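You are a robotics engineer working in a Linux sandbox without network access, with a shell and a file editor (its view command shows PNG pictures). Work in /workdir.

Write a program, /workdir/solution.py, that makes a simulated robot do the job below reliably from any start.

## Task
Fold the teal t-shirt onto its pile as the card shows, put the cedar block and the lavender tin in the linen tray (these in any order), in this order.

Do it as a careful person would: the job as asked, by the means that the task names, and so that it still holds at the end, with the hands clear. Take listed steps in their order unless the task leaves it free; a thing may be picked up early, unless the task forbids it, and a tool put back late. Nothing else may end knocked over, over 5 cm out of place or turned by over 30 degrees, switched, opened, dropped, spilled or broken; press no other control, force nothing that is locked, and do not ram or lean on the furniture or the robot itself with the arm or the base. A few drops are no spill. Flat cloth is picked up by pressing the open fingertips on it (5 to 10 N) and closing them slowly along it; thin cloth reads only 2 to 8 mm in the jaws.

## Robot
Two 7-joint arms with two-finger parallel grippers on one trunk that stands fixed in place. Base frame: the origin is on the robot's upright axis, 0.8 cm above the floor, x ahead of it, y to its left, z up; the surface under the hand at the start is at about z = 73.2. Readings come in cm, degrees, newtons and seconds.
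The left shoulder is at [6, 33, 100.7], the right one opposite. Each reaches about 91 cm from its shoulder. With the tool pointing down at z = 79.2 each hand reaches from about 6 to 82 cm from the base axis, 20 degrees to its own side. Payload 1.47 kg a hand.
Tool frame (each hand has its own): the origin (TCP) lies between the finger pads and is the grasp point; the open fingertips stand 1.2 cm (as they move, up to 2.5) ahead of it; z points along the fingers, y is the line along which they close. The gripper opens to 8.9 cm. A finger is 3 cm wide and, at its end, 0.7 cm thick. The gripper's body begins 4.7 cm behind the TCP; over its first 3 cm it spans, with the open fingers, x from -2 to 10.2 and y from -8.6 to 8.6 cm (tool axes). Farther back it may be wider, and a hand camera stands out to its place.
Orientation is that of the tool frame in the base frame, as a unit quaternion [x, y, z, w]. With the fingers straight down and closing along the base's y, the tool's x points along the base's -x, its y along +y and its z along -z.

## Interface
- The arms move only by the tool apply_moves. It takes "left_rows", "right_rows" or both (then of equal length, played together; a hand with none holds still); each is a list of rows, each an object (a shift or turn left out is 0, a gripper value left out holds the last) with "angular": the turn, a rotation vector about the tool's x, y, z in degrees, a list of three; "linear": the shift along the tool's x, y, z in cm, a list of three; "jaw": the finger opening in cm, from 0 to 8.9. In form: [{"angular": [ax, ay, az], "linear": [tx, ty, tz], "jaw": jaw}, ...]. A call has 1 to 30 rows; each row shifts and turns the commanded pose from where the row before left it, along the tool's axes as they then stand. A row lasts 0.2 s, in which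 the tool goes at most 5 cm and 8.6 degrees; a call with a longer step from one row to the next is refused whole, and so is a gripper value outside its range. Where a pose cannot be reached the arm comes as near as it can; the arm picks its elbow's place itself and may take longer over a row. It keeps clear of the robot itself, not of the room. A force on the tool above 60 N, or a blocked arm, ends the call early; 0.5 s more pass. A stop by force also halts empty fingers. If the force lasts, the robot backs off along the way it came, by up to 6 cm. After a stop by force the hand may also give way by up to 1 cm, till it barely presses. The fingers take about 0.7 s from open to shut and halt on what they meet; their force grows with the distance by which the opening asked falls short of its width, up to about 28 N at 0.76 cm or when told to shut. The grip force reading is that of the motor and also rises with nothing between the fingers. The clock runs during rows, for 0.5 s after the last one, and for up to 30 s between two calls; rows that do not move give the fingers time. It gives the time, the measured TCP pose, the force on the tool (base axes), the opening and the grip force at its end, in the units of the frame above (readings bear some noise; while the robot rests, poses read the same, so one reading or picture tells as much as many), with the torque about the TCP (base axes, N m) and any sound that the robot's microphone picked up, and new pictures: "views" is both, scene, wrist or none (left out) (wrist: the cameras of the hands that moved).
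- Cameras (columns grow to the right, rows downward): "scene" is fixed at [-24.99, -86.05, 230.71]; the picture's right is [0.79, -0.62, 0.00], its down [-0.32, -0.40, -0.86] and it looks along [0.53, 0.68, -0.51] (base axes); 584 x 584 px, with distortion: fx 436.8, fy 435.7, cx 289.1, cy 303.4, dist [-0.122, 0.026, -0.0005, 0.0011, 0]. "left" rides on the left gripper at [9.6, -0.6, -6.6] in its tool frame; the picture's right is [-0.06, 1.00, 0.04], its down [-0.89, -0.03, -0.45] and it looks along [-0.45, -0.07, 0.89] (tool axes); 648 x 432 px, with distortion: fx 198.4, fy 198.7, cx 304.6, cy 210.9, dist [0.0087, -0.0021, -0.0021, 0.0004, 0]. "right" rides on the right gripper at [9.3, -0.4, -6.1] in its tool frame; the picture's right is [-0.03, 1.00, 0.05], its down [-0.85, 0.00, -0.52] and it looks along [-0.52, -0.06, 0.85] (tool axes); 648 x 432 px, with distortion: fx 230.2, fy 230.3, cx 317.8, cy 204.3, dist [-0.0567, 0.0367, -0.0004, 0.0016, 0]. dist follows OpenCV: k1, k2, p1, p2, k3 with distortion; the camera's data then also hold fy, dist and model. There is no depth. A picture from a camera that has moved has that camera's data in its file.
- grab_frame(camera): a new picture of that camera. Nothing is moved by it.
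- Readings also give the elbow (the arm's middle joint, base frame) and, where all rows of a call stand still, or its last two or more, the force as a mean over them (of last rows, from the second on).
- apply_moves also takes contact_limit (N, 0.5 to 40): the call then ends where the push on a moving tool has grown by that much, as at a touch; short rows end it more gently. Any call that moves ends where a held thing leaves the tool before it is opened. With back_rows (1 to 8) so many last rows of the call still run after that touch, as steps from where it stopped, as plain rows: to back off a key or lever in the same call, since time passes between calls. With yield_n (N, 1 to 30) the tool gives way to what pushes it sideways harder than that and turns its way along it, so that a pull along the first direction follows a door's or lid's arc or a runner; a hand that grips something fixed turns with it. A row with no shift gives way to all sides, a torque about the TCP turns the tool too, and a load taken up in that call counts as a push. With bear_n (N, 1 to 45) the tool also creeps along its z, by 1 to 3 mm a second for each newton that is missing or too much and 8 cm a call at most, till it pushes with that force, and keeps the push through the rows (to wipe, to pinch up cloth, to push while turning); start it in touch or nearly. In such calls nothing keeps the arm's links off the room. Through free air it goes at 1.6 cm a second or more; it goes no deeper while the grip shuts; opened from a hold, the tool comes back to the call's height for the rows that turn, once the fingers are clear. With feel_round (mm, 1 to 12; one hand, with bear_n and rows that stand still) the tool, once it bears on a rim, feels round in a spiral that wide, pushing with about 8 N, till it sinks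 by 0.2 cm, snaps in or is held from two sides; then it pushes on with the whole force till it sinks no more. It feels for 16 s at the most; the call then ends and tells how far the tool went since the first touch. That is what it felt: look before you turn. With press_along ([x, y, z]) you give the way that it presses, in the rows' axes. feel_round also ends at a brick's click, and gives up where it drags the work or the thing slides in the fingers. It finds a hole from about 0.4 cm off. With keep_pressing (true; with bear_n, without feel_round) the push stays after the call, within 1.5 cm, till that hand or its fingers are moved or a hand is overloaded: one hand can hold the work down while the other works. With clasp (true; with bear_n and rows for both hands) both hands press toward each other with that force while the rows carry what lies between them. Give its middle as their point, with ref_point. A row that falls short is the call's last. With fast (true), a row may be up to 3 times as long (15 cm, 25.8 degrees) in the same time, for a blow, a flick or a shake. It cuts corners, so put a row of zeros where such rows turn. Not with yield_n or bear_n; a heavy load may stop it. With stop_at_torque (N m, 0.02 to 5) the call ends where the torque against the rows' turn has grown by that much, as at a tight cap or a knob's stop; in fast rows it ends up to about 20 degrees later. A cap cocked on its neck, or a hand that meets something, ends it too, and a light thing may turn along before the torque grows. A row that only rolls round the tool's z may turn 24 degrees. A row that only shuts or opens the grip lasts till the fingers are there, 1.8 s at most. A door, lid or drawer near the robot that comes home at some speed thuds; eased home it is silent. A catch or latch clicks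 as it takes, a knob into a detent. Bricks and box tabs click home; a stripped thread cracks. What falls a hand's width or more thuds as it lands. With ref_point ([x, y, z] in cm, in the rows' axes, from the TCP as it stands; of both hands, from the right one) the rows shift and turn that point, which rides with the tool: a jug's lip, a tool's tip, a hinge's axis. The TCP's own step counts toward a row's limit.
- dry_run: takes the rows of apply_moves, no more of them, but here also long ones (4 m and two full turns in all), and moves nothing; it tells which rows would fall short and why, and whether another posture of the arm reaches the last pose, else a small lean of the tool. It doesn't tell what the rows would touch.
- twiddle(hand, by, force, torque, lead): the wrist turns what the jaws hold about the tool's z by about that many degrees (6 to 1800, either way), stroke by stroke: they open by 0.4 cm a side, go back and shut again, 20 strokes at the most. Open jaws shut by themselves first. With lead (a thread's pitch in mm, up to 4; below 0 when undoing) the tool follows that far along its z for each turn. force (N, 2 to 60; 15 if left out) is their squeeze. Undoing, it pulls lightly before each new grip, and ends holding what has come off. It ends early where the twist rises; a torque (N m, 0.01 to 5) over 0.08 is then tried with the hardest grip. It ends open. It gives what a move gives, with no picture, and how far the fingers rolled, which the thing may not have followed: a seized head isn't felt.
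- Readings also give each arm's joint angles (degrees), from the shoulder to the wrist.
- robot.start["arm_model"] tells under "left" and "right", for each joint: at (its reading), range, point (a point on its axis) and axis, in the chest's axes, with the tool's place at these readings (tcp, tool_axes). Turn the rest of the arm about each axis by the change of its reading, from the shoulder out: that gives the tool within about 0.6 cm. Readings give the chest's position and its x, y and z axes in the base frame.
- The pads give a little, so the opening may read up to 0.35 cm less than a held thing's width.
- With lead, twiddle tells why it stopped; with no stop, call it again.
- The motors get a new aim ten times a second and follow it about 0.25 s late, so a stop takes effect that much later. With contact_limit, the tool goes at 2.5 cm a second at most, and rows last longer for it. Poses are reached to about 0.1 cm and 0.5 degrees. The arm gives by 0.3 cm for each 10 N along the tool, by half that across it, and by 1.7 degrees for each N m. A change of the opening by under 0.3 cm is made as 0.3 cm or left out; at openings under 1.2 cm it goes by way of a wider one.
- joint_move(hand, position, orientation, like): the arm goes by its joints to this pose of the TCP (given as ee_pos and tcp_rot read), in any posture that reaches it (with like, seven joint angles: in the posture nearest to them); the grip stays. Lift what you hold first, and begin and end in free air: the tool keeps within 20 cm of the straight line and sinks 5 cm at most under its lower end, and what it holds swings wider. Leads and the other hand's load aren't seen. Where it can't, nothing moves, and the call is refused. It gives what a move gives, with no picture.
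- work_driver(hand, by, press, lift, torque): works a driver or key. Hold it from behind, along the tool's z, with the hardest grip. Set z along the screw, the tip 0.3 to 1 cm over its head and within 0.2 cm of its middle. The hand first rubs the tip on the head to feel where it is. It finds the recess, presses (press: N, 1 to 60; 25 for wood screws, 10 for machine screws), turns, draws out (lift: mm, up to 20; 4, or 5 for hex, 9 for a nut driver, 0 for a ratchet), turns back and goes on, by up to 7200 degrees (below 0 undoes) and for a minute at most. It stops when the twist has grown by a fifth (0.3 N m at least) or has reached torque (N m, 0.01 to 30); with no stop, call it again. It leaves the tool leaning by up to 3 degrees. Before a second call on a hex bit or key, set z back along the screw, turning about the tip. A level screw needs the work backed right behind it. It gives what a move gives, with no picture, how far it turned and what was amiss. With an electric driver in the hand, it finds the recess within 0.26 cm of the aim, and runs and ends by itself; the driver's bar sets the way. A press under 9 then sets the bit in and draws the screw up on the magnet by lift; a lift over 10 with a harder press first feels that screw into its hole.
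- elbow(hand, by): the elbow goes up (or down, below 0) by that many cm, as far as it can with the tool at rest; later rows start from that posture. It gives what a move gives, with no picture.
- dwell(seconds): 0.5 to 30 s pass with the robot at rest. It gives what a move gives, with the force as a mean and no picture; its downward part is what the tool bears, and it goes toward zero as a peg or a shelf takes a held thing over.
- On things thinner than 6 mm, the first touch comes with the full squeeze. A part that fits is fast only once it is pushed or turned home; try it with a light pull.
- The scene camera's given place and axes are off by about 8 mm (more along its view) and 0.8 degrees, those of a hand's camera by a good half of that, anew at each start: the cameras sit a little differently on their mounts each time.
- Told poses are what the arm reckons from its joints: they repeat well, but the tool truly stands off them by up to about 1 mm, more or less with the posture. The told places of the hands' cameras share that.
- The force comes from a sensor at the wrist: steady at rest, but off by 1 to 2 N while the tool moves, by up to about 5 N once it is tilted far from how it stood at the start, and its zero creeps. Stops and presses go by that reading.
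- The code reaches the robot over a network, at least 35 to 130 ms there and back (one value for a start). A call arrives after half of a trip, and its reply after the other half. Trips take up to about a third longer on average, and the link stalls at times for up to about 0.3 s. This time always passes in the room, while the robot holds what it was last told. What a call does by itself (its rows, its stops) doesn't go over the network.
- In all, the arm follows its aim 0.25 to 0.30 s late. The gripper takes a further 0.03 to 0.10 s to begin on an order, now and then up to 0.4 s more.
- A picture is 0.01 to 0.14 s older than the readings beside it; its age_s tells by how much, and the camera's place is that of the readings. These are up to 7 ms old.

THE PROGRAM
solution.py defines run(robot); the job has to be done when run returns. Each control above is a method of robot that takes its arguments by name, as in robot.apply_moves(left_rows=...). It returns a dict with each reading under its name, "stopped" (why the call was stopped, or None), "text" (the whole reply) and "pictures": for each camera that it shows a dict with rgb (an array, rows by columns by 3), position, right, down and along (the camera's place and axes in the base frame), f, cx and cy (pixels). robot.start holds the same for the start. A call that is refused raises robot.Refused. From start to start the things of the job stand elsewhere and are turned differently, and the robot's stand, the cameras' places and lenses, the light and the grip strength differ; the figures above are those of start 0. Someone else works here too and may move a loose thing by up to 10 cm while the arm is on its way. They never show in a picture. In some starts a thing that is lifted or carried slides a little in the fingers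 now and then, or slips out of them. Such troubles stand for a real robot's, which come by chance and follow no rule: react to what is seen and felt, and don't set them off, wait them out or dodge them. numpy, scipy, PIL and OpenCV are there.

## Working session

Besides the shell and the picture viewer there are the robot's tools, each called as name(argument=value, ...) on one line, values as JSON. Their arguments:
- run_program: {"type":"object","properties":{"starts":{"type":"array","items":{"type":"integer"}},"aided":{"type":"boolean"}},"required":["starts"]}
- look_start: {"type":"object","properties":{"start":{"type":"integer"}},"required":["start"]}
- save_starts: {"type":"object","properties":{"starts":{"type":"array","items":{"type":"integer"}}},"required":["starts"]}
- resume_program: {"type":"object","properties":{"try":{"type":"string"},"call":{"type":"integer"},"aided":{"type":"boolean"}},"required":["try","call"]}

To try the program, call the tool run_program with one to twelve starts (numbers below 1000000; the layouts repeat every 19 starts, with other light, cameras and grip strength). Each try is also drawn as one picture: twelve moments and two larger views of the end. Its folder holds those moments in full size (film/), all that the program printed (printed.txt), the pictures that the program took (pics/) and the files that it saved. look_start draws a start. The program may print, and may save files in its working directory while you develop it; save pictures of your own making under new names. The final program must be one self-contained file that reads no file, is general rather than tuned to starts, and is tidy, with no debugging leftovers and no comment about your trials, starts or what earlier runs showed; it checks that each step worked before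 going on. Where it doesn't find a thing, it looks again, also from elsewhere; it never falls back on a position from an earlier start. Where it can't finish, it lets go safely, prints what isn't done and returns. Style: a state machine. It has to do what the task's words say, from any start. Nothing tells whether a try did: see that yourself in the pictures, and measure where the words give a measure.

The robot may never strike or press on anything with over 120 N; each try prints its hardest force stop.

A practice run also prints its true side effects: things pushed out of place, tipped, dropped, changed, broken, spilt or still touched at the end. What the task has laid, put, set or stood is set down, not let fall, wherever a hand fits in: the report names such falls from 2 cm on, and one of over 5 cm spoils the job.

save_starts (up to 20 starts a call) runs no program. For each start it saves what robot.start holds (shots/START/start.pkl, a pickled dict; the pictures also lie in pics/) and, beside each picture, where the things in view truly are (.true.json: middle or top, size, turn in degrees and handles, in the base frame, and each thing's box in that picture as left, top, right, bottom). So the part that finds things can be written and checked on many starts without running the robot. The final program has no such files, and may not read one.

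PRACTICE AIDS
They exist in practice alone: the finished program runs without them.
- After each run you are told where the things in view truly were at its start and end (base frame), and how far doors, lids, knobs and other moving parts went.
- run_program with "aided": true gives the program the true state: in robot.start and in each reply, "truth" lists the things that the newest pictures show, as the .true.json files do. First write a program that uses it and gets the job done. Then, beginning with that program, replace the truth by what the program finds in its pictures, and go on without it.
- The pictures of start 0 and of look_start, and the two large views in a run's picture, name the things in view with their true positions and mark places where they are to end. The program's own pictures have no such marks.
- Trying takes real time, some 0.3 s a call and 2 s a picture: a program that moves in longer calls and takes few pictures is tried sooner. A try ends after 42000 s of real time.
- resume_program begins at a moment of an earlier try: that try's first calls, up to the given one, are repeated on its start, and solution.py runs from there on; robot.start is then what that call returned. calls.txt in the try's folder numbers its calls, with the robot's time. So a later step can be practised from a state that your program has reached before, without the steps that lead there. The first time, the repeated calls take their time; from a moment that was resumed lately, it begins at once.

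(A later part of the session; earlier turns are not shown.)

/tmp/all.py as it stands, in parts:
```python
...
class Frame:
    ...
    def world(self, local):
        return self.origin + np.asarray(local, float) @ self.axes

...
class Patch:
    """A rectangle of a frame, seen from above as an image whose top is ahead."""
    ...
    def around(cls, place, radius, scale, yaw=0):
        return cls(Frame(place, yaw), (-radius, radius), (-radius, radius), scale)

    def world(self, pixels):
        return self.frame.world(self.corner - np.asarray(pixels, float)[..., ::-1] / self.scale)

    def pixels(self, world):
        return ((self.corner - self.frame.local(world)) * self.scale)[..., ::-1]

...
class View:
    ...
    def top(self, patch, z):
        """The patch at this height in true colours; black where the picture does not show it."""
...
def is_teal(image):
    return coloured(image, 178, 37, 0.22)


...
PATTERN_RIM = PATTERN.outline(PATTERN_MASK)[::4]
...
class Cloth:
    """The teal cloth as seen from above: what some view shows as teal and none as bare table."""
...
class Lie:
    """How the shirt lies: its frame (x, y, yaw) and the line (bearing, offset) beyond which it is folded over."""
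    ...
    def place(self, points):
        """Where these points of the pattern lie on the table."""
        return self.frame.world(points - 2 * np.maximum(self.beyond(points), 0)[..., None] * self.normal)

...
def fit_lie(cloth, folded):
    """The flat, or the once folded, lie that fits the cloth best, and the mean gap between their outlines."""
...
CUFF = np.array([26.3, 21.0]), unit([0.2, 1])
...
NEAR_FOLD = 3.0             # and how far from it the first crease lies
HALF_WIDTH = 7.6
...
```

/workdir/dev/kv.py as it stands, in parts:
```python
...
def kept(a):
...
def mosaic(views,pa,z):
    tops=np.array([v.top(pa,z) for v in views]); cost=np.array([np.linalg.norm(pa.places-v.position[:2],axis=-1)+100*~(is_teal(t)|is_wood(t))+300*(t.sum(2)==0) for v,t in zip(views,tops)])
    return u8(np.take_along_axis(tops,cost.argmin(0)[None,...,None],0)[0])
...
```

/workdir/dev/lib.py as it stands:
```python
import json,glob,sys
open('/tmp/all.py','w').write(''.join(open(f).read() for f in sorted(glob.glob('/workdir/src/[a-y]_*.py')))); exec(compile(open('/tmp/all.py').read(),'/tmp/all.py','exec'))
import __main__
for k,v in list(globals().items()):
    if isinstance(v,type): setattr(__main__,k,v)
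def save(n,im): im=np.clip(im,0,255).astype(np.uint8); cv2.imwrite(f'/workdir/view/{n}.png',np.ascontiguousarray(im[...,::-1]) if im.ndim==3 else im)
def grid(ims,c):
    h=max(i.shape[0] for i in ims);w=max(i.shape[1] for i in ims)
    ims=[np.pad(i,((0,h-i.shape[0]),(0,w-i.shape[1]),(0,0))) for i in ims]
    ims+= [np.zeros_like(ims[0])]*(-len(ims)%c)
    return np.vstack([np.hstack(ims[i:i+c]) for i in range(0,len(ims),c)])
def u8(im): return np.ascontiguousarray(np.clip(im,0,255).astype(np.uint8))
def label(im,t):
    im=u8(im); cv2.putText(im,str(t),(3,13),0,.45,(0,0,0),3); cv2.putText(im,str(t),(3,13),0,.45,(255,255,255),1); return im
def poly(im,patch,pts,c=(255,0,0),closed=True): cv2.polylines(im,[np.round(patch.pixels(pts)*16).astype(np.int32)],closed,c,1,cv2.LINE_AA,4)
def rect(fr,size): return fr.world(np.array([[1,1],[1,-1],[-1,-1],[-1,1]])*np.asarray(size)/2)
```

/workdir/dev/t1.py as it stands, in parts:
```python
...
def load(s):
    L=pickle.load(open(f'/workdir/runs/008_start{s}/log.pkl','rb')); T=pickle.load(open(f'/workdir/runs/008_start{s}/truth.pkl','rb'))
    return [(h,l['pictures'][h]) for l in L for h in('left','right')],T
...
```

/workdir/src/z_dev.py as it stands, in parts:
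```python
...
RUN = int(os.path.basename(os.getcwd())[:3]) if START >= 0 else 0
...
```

View /workdir/view/a.png

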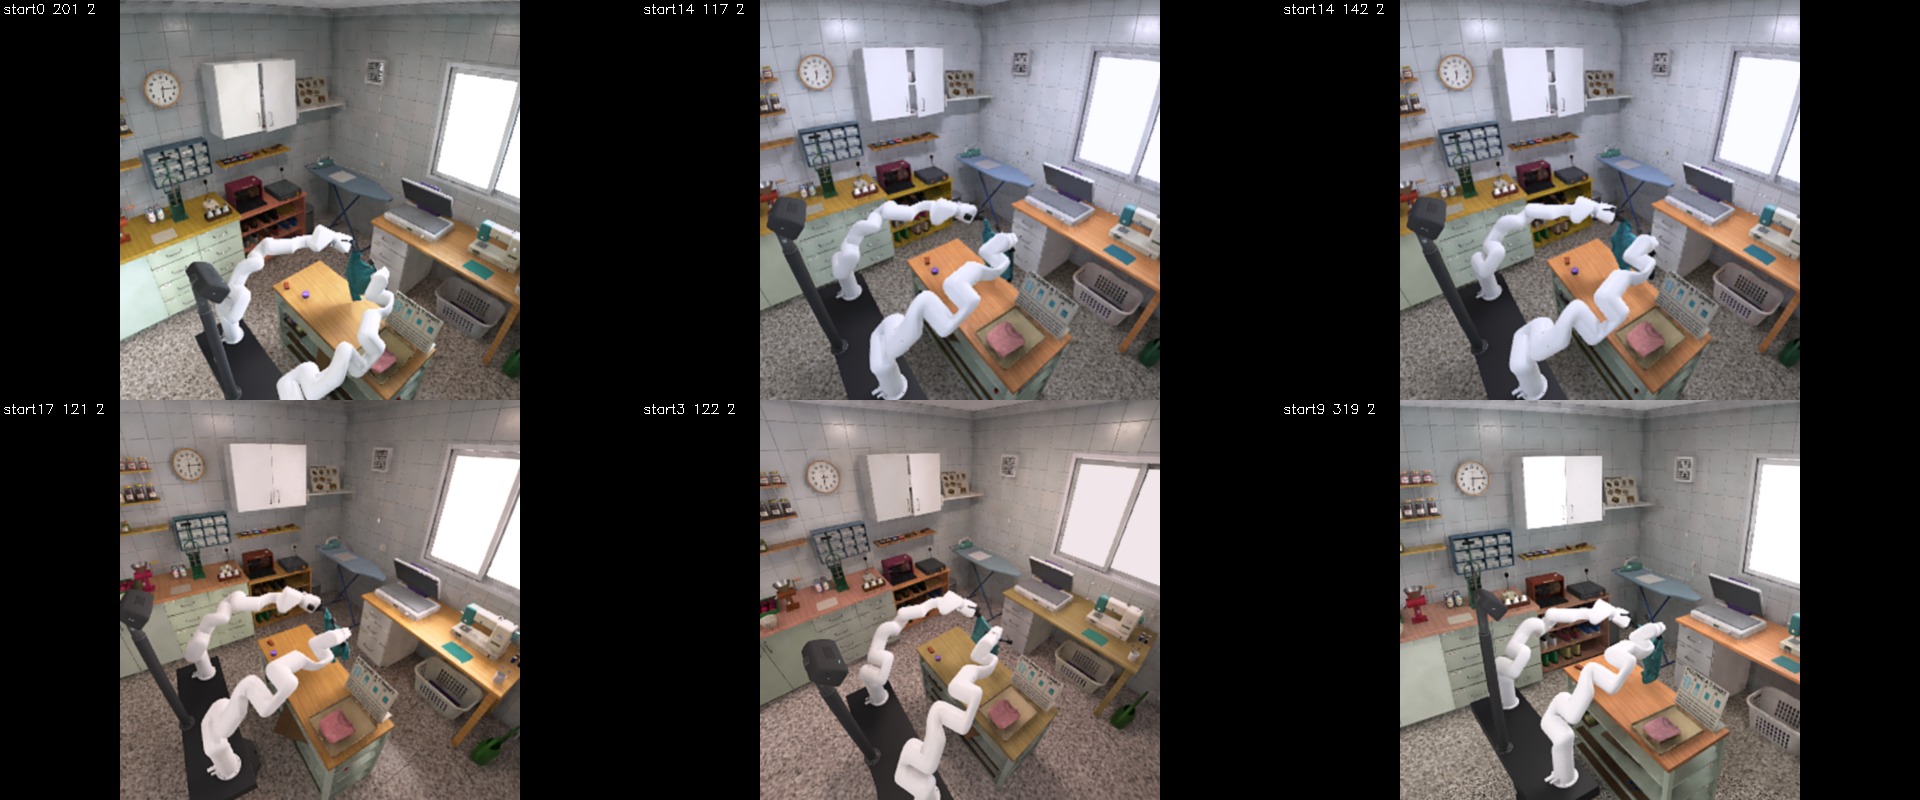

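```bash
cd /workdir/dev; cat > lv.py <<'E'
"""lv.py cols scale run_start/sel: laid shirts, close, single view, with the intended outline"""
from kv import *
ims=[]
for a in sys.argv[3:]:
  for n,k in kept(a):
    if len(k)!=4: continue
    views,work,z,_=k; pa=Patch(work,(float(os.environ.get('A0',0)),float(os.environ.get('A1',35))),(-22,22),float(sys.argv[2])); im=views[int(os.environ.get('V',0))].top(pa,z+.5)
    m=is_teal(im); g=im.mean(2); lo,hi=np.percentile(g[m],[1,97]); im=np.where(m[...,None],((g-lo)/(hi-lo)*200+30)[...,None]*[.6,1,1],im*.6); im=u8(im)
    c=int(os.environ.get('C',0))
    if c: poly(im,pa,Lie((*work.world([NEAR_FOLD+HALF_WIDTH,-c*17.5]),work.yaw+90*c,90*c,HALF_WIDTH)).place(PATTERN_RIM),(255,255,0))
    ims.append(label(im,n))
save('a',grid(ims,int(sys.argv[1])))
E
C=-1 python3 lv.py 4 11 22_5/10,11,12,13,14,15 21_30/cloth@1:3 22_2/10,11,12 22_3/17
```

```text
(no output)
```

View /workdir/view/a.png

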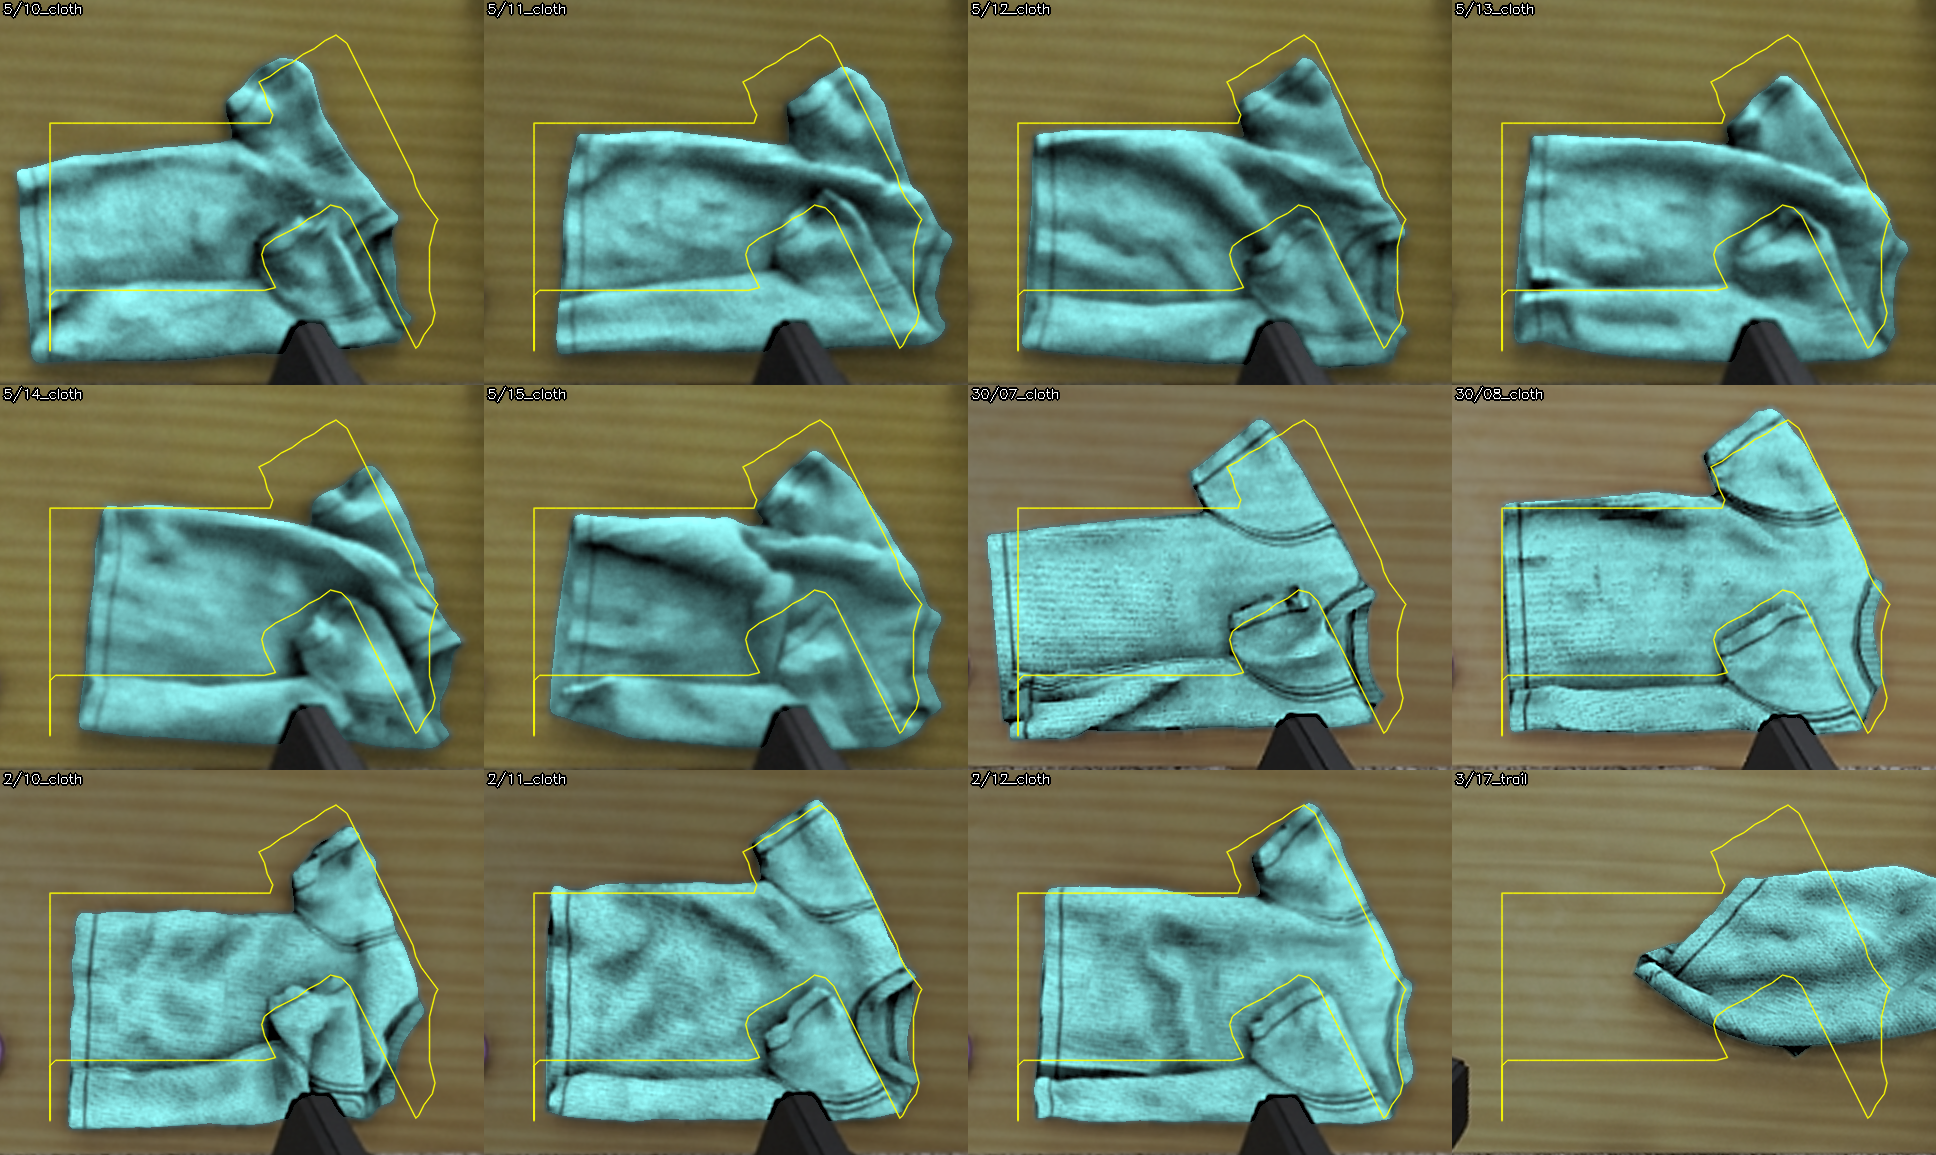

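```bash
cd /workdir/dev; C=1 V=1 python3 lv.py 5 8.6 22_0/10,11,12,13,14 22_18/10,11,12,13,14 22_14/10,11,12 21_163/cloth@1:3 22_7/11,12,13,14,15
```

```text
(no output)
```

View /workdir/view/a.png

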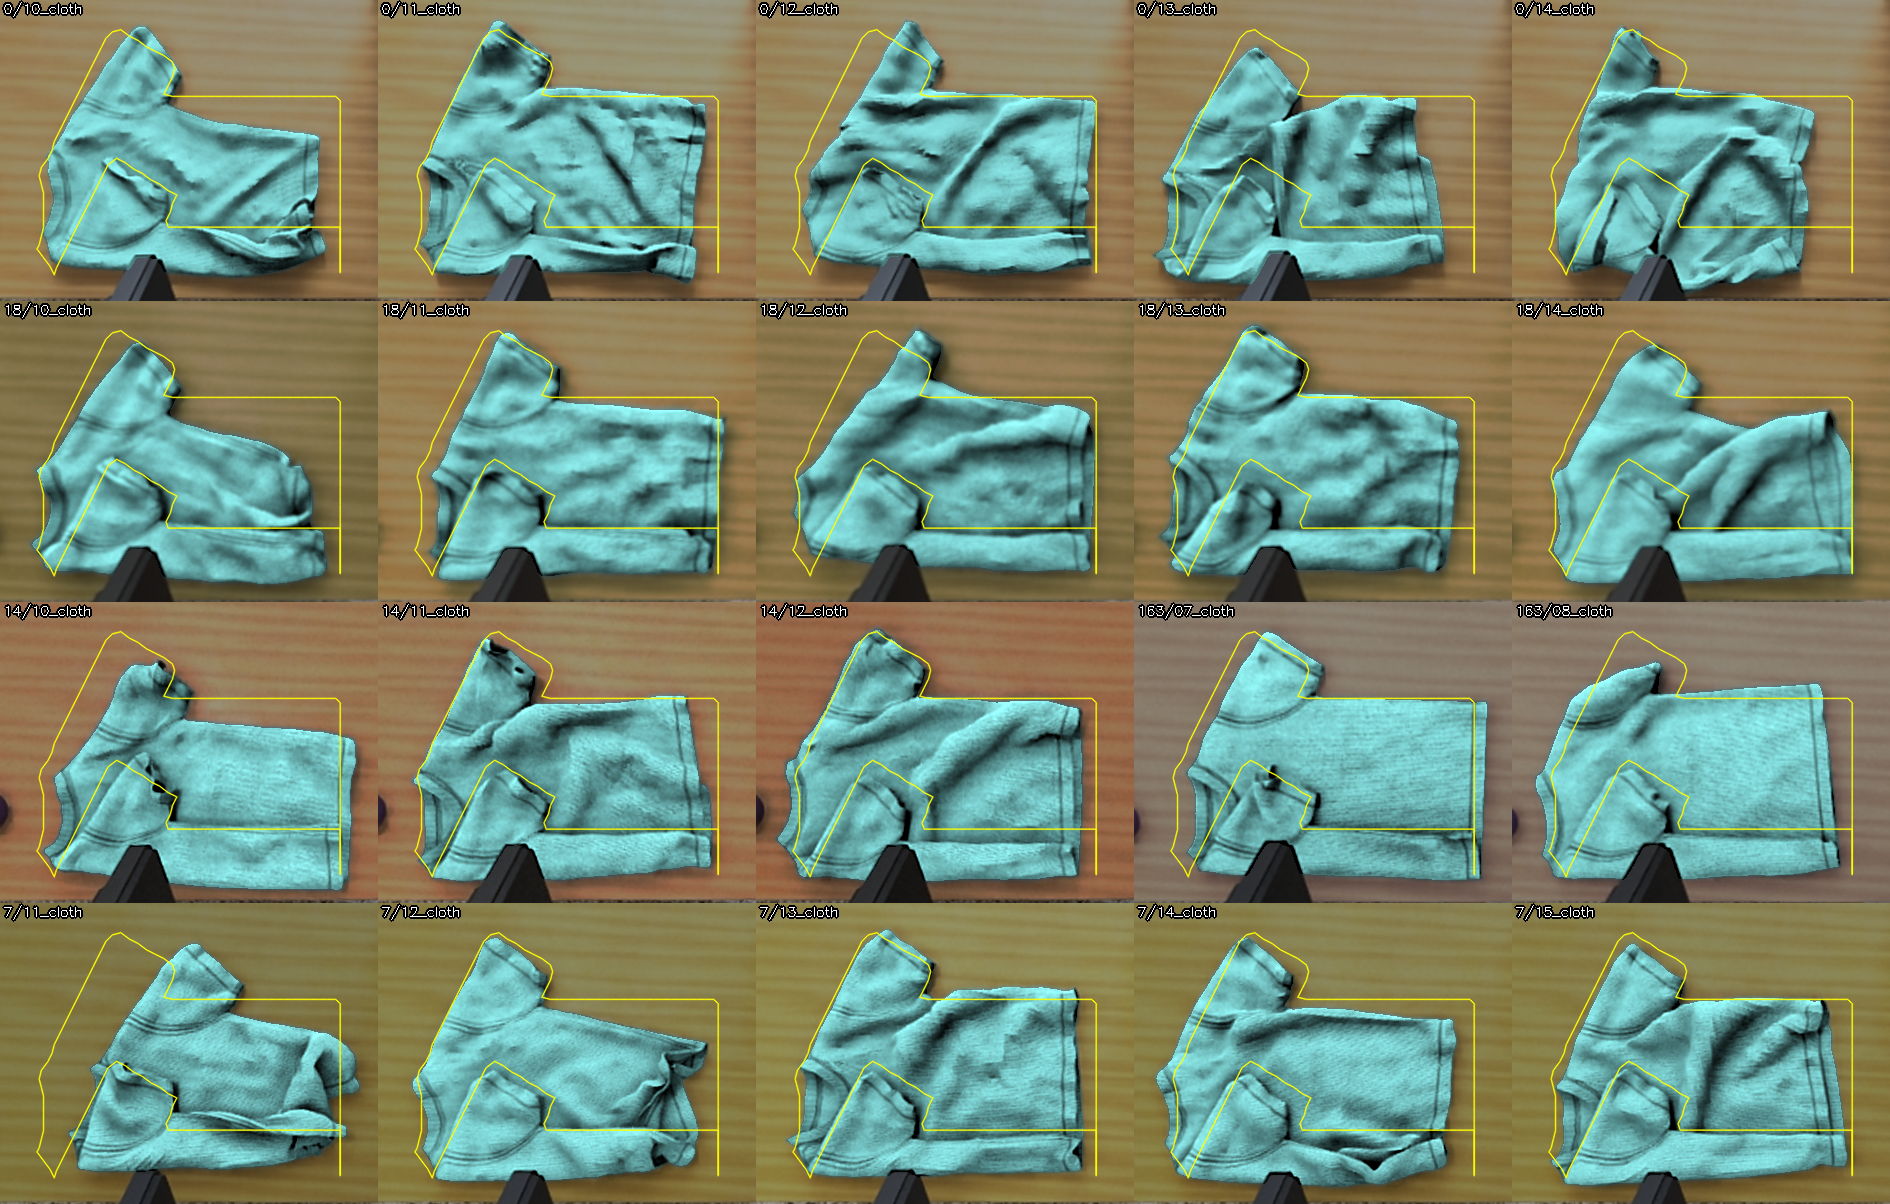

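```bash
cd /workdir/dev; cat > uv.py <<'E'
"""uv.py cols scale RUN..: lays right after untangle, with the fitted cuffs"""
from kv import *
ims=[]
for run in sys.argv[3:]:
  for d in sorted(glob.glob(f'/workdir/runs/{int(run):03d}_*')):
    fs=sorted(glob.glob(d+'/k0*.pkl'))
    for a,b in zip(fs,fs[1:]):
        if 'trail' in a and 'cloth' in b:
            views,work,z,_=pickle.load(open(b,'rb')); c=Cloth(views,Patch(work,(-5,48),(-55,60),5),z+.3)
            lie,m=fit_lie(c,True); pa=Patch(work,(0,42),(-26,26),float(sys.argv[2])); im=mosaic(views,pa,z+.3)
            poly(im,pa,lie.place(PATTERN_RIM),(255,255,0))
            for s in (1,-1): cv2.circle(im,tuple(pa.pixels(lie.place(CUFF[0]*[1,s])).astype(int)),4,(255,0,0),-1)
            ims.append(label(im,b.split('start')[1].replace('/k0','/')[:-10]+f' {m:.2f}'))
save('a',grid(ims,int(sys.argv[1])))
E
time python3 uv.py 7 5.3 22
```

```text
real	0m7.724s
user	0m7.651s
sys	0m0.280s
```

View /workdir/view/a.png

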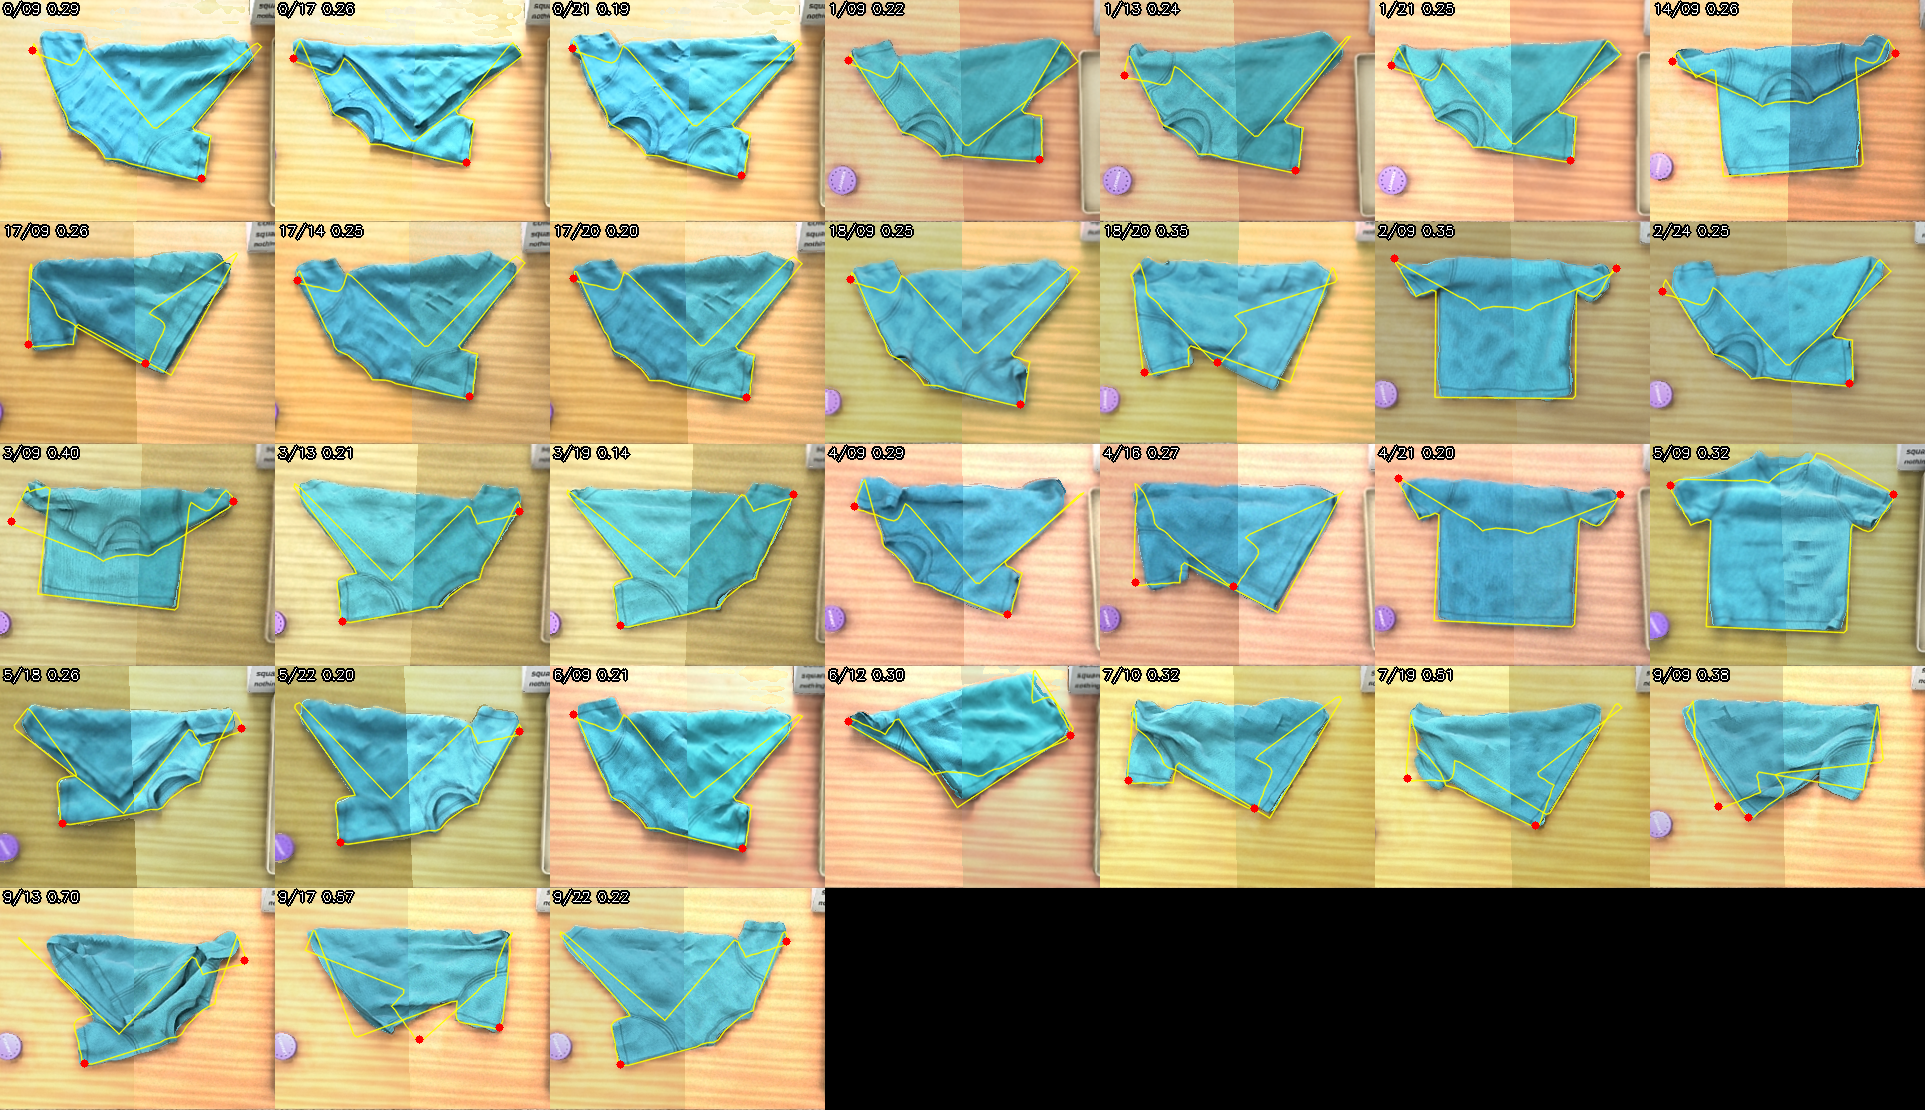

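```bash
cd /workdir/dev; cat > nv.py <<'E'
"""nv.py RUN starts: snapshots at the side fold's release, strip, packet, pile"""
from kv import *
ims=[]
for s in sys.argv[2:]:
    ks=kept(f'{sys.argv[1]}_{s}/snap+cloth+final'); i=[n[-4:] for n,k in ks].index('snap')
    for n,k in [ks[j] for j in (i,i+1,i+2,i+4)]+[x for x in ks if 'final' in x[0]][-1:]:
        views,work,z,tips=k
        if 'snap' in n: ims.append(label(np.vstack([cv2.resize(v.rgb[60:400,20:620],(370,175),interpolation=cv2.INTER_AREA) for v in views]),n)); continue
        c=Cloth(views,Patch(work,(-5,48),(-55,60),3),z); pa=Patch.around(c.middle,19,9.3,work.yaw) if len(ims)%5==2 else Patch.around(c.middle,12,14.7,work.yaw)
        im=u8(views[-1].top(pa,z+.3))
        if len(ims)%5==2:
            for t in ks[i][1][3]: cv2.circle(im,tuple(pa.pixels(t).astype(int)),3,(255,0,0),-1)
        ims.append(label(im,n))
save('a',grid(ims,5))
E
python3 nv.py 22 2 6 14
```

```text
(no output)
```

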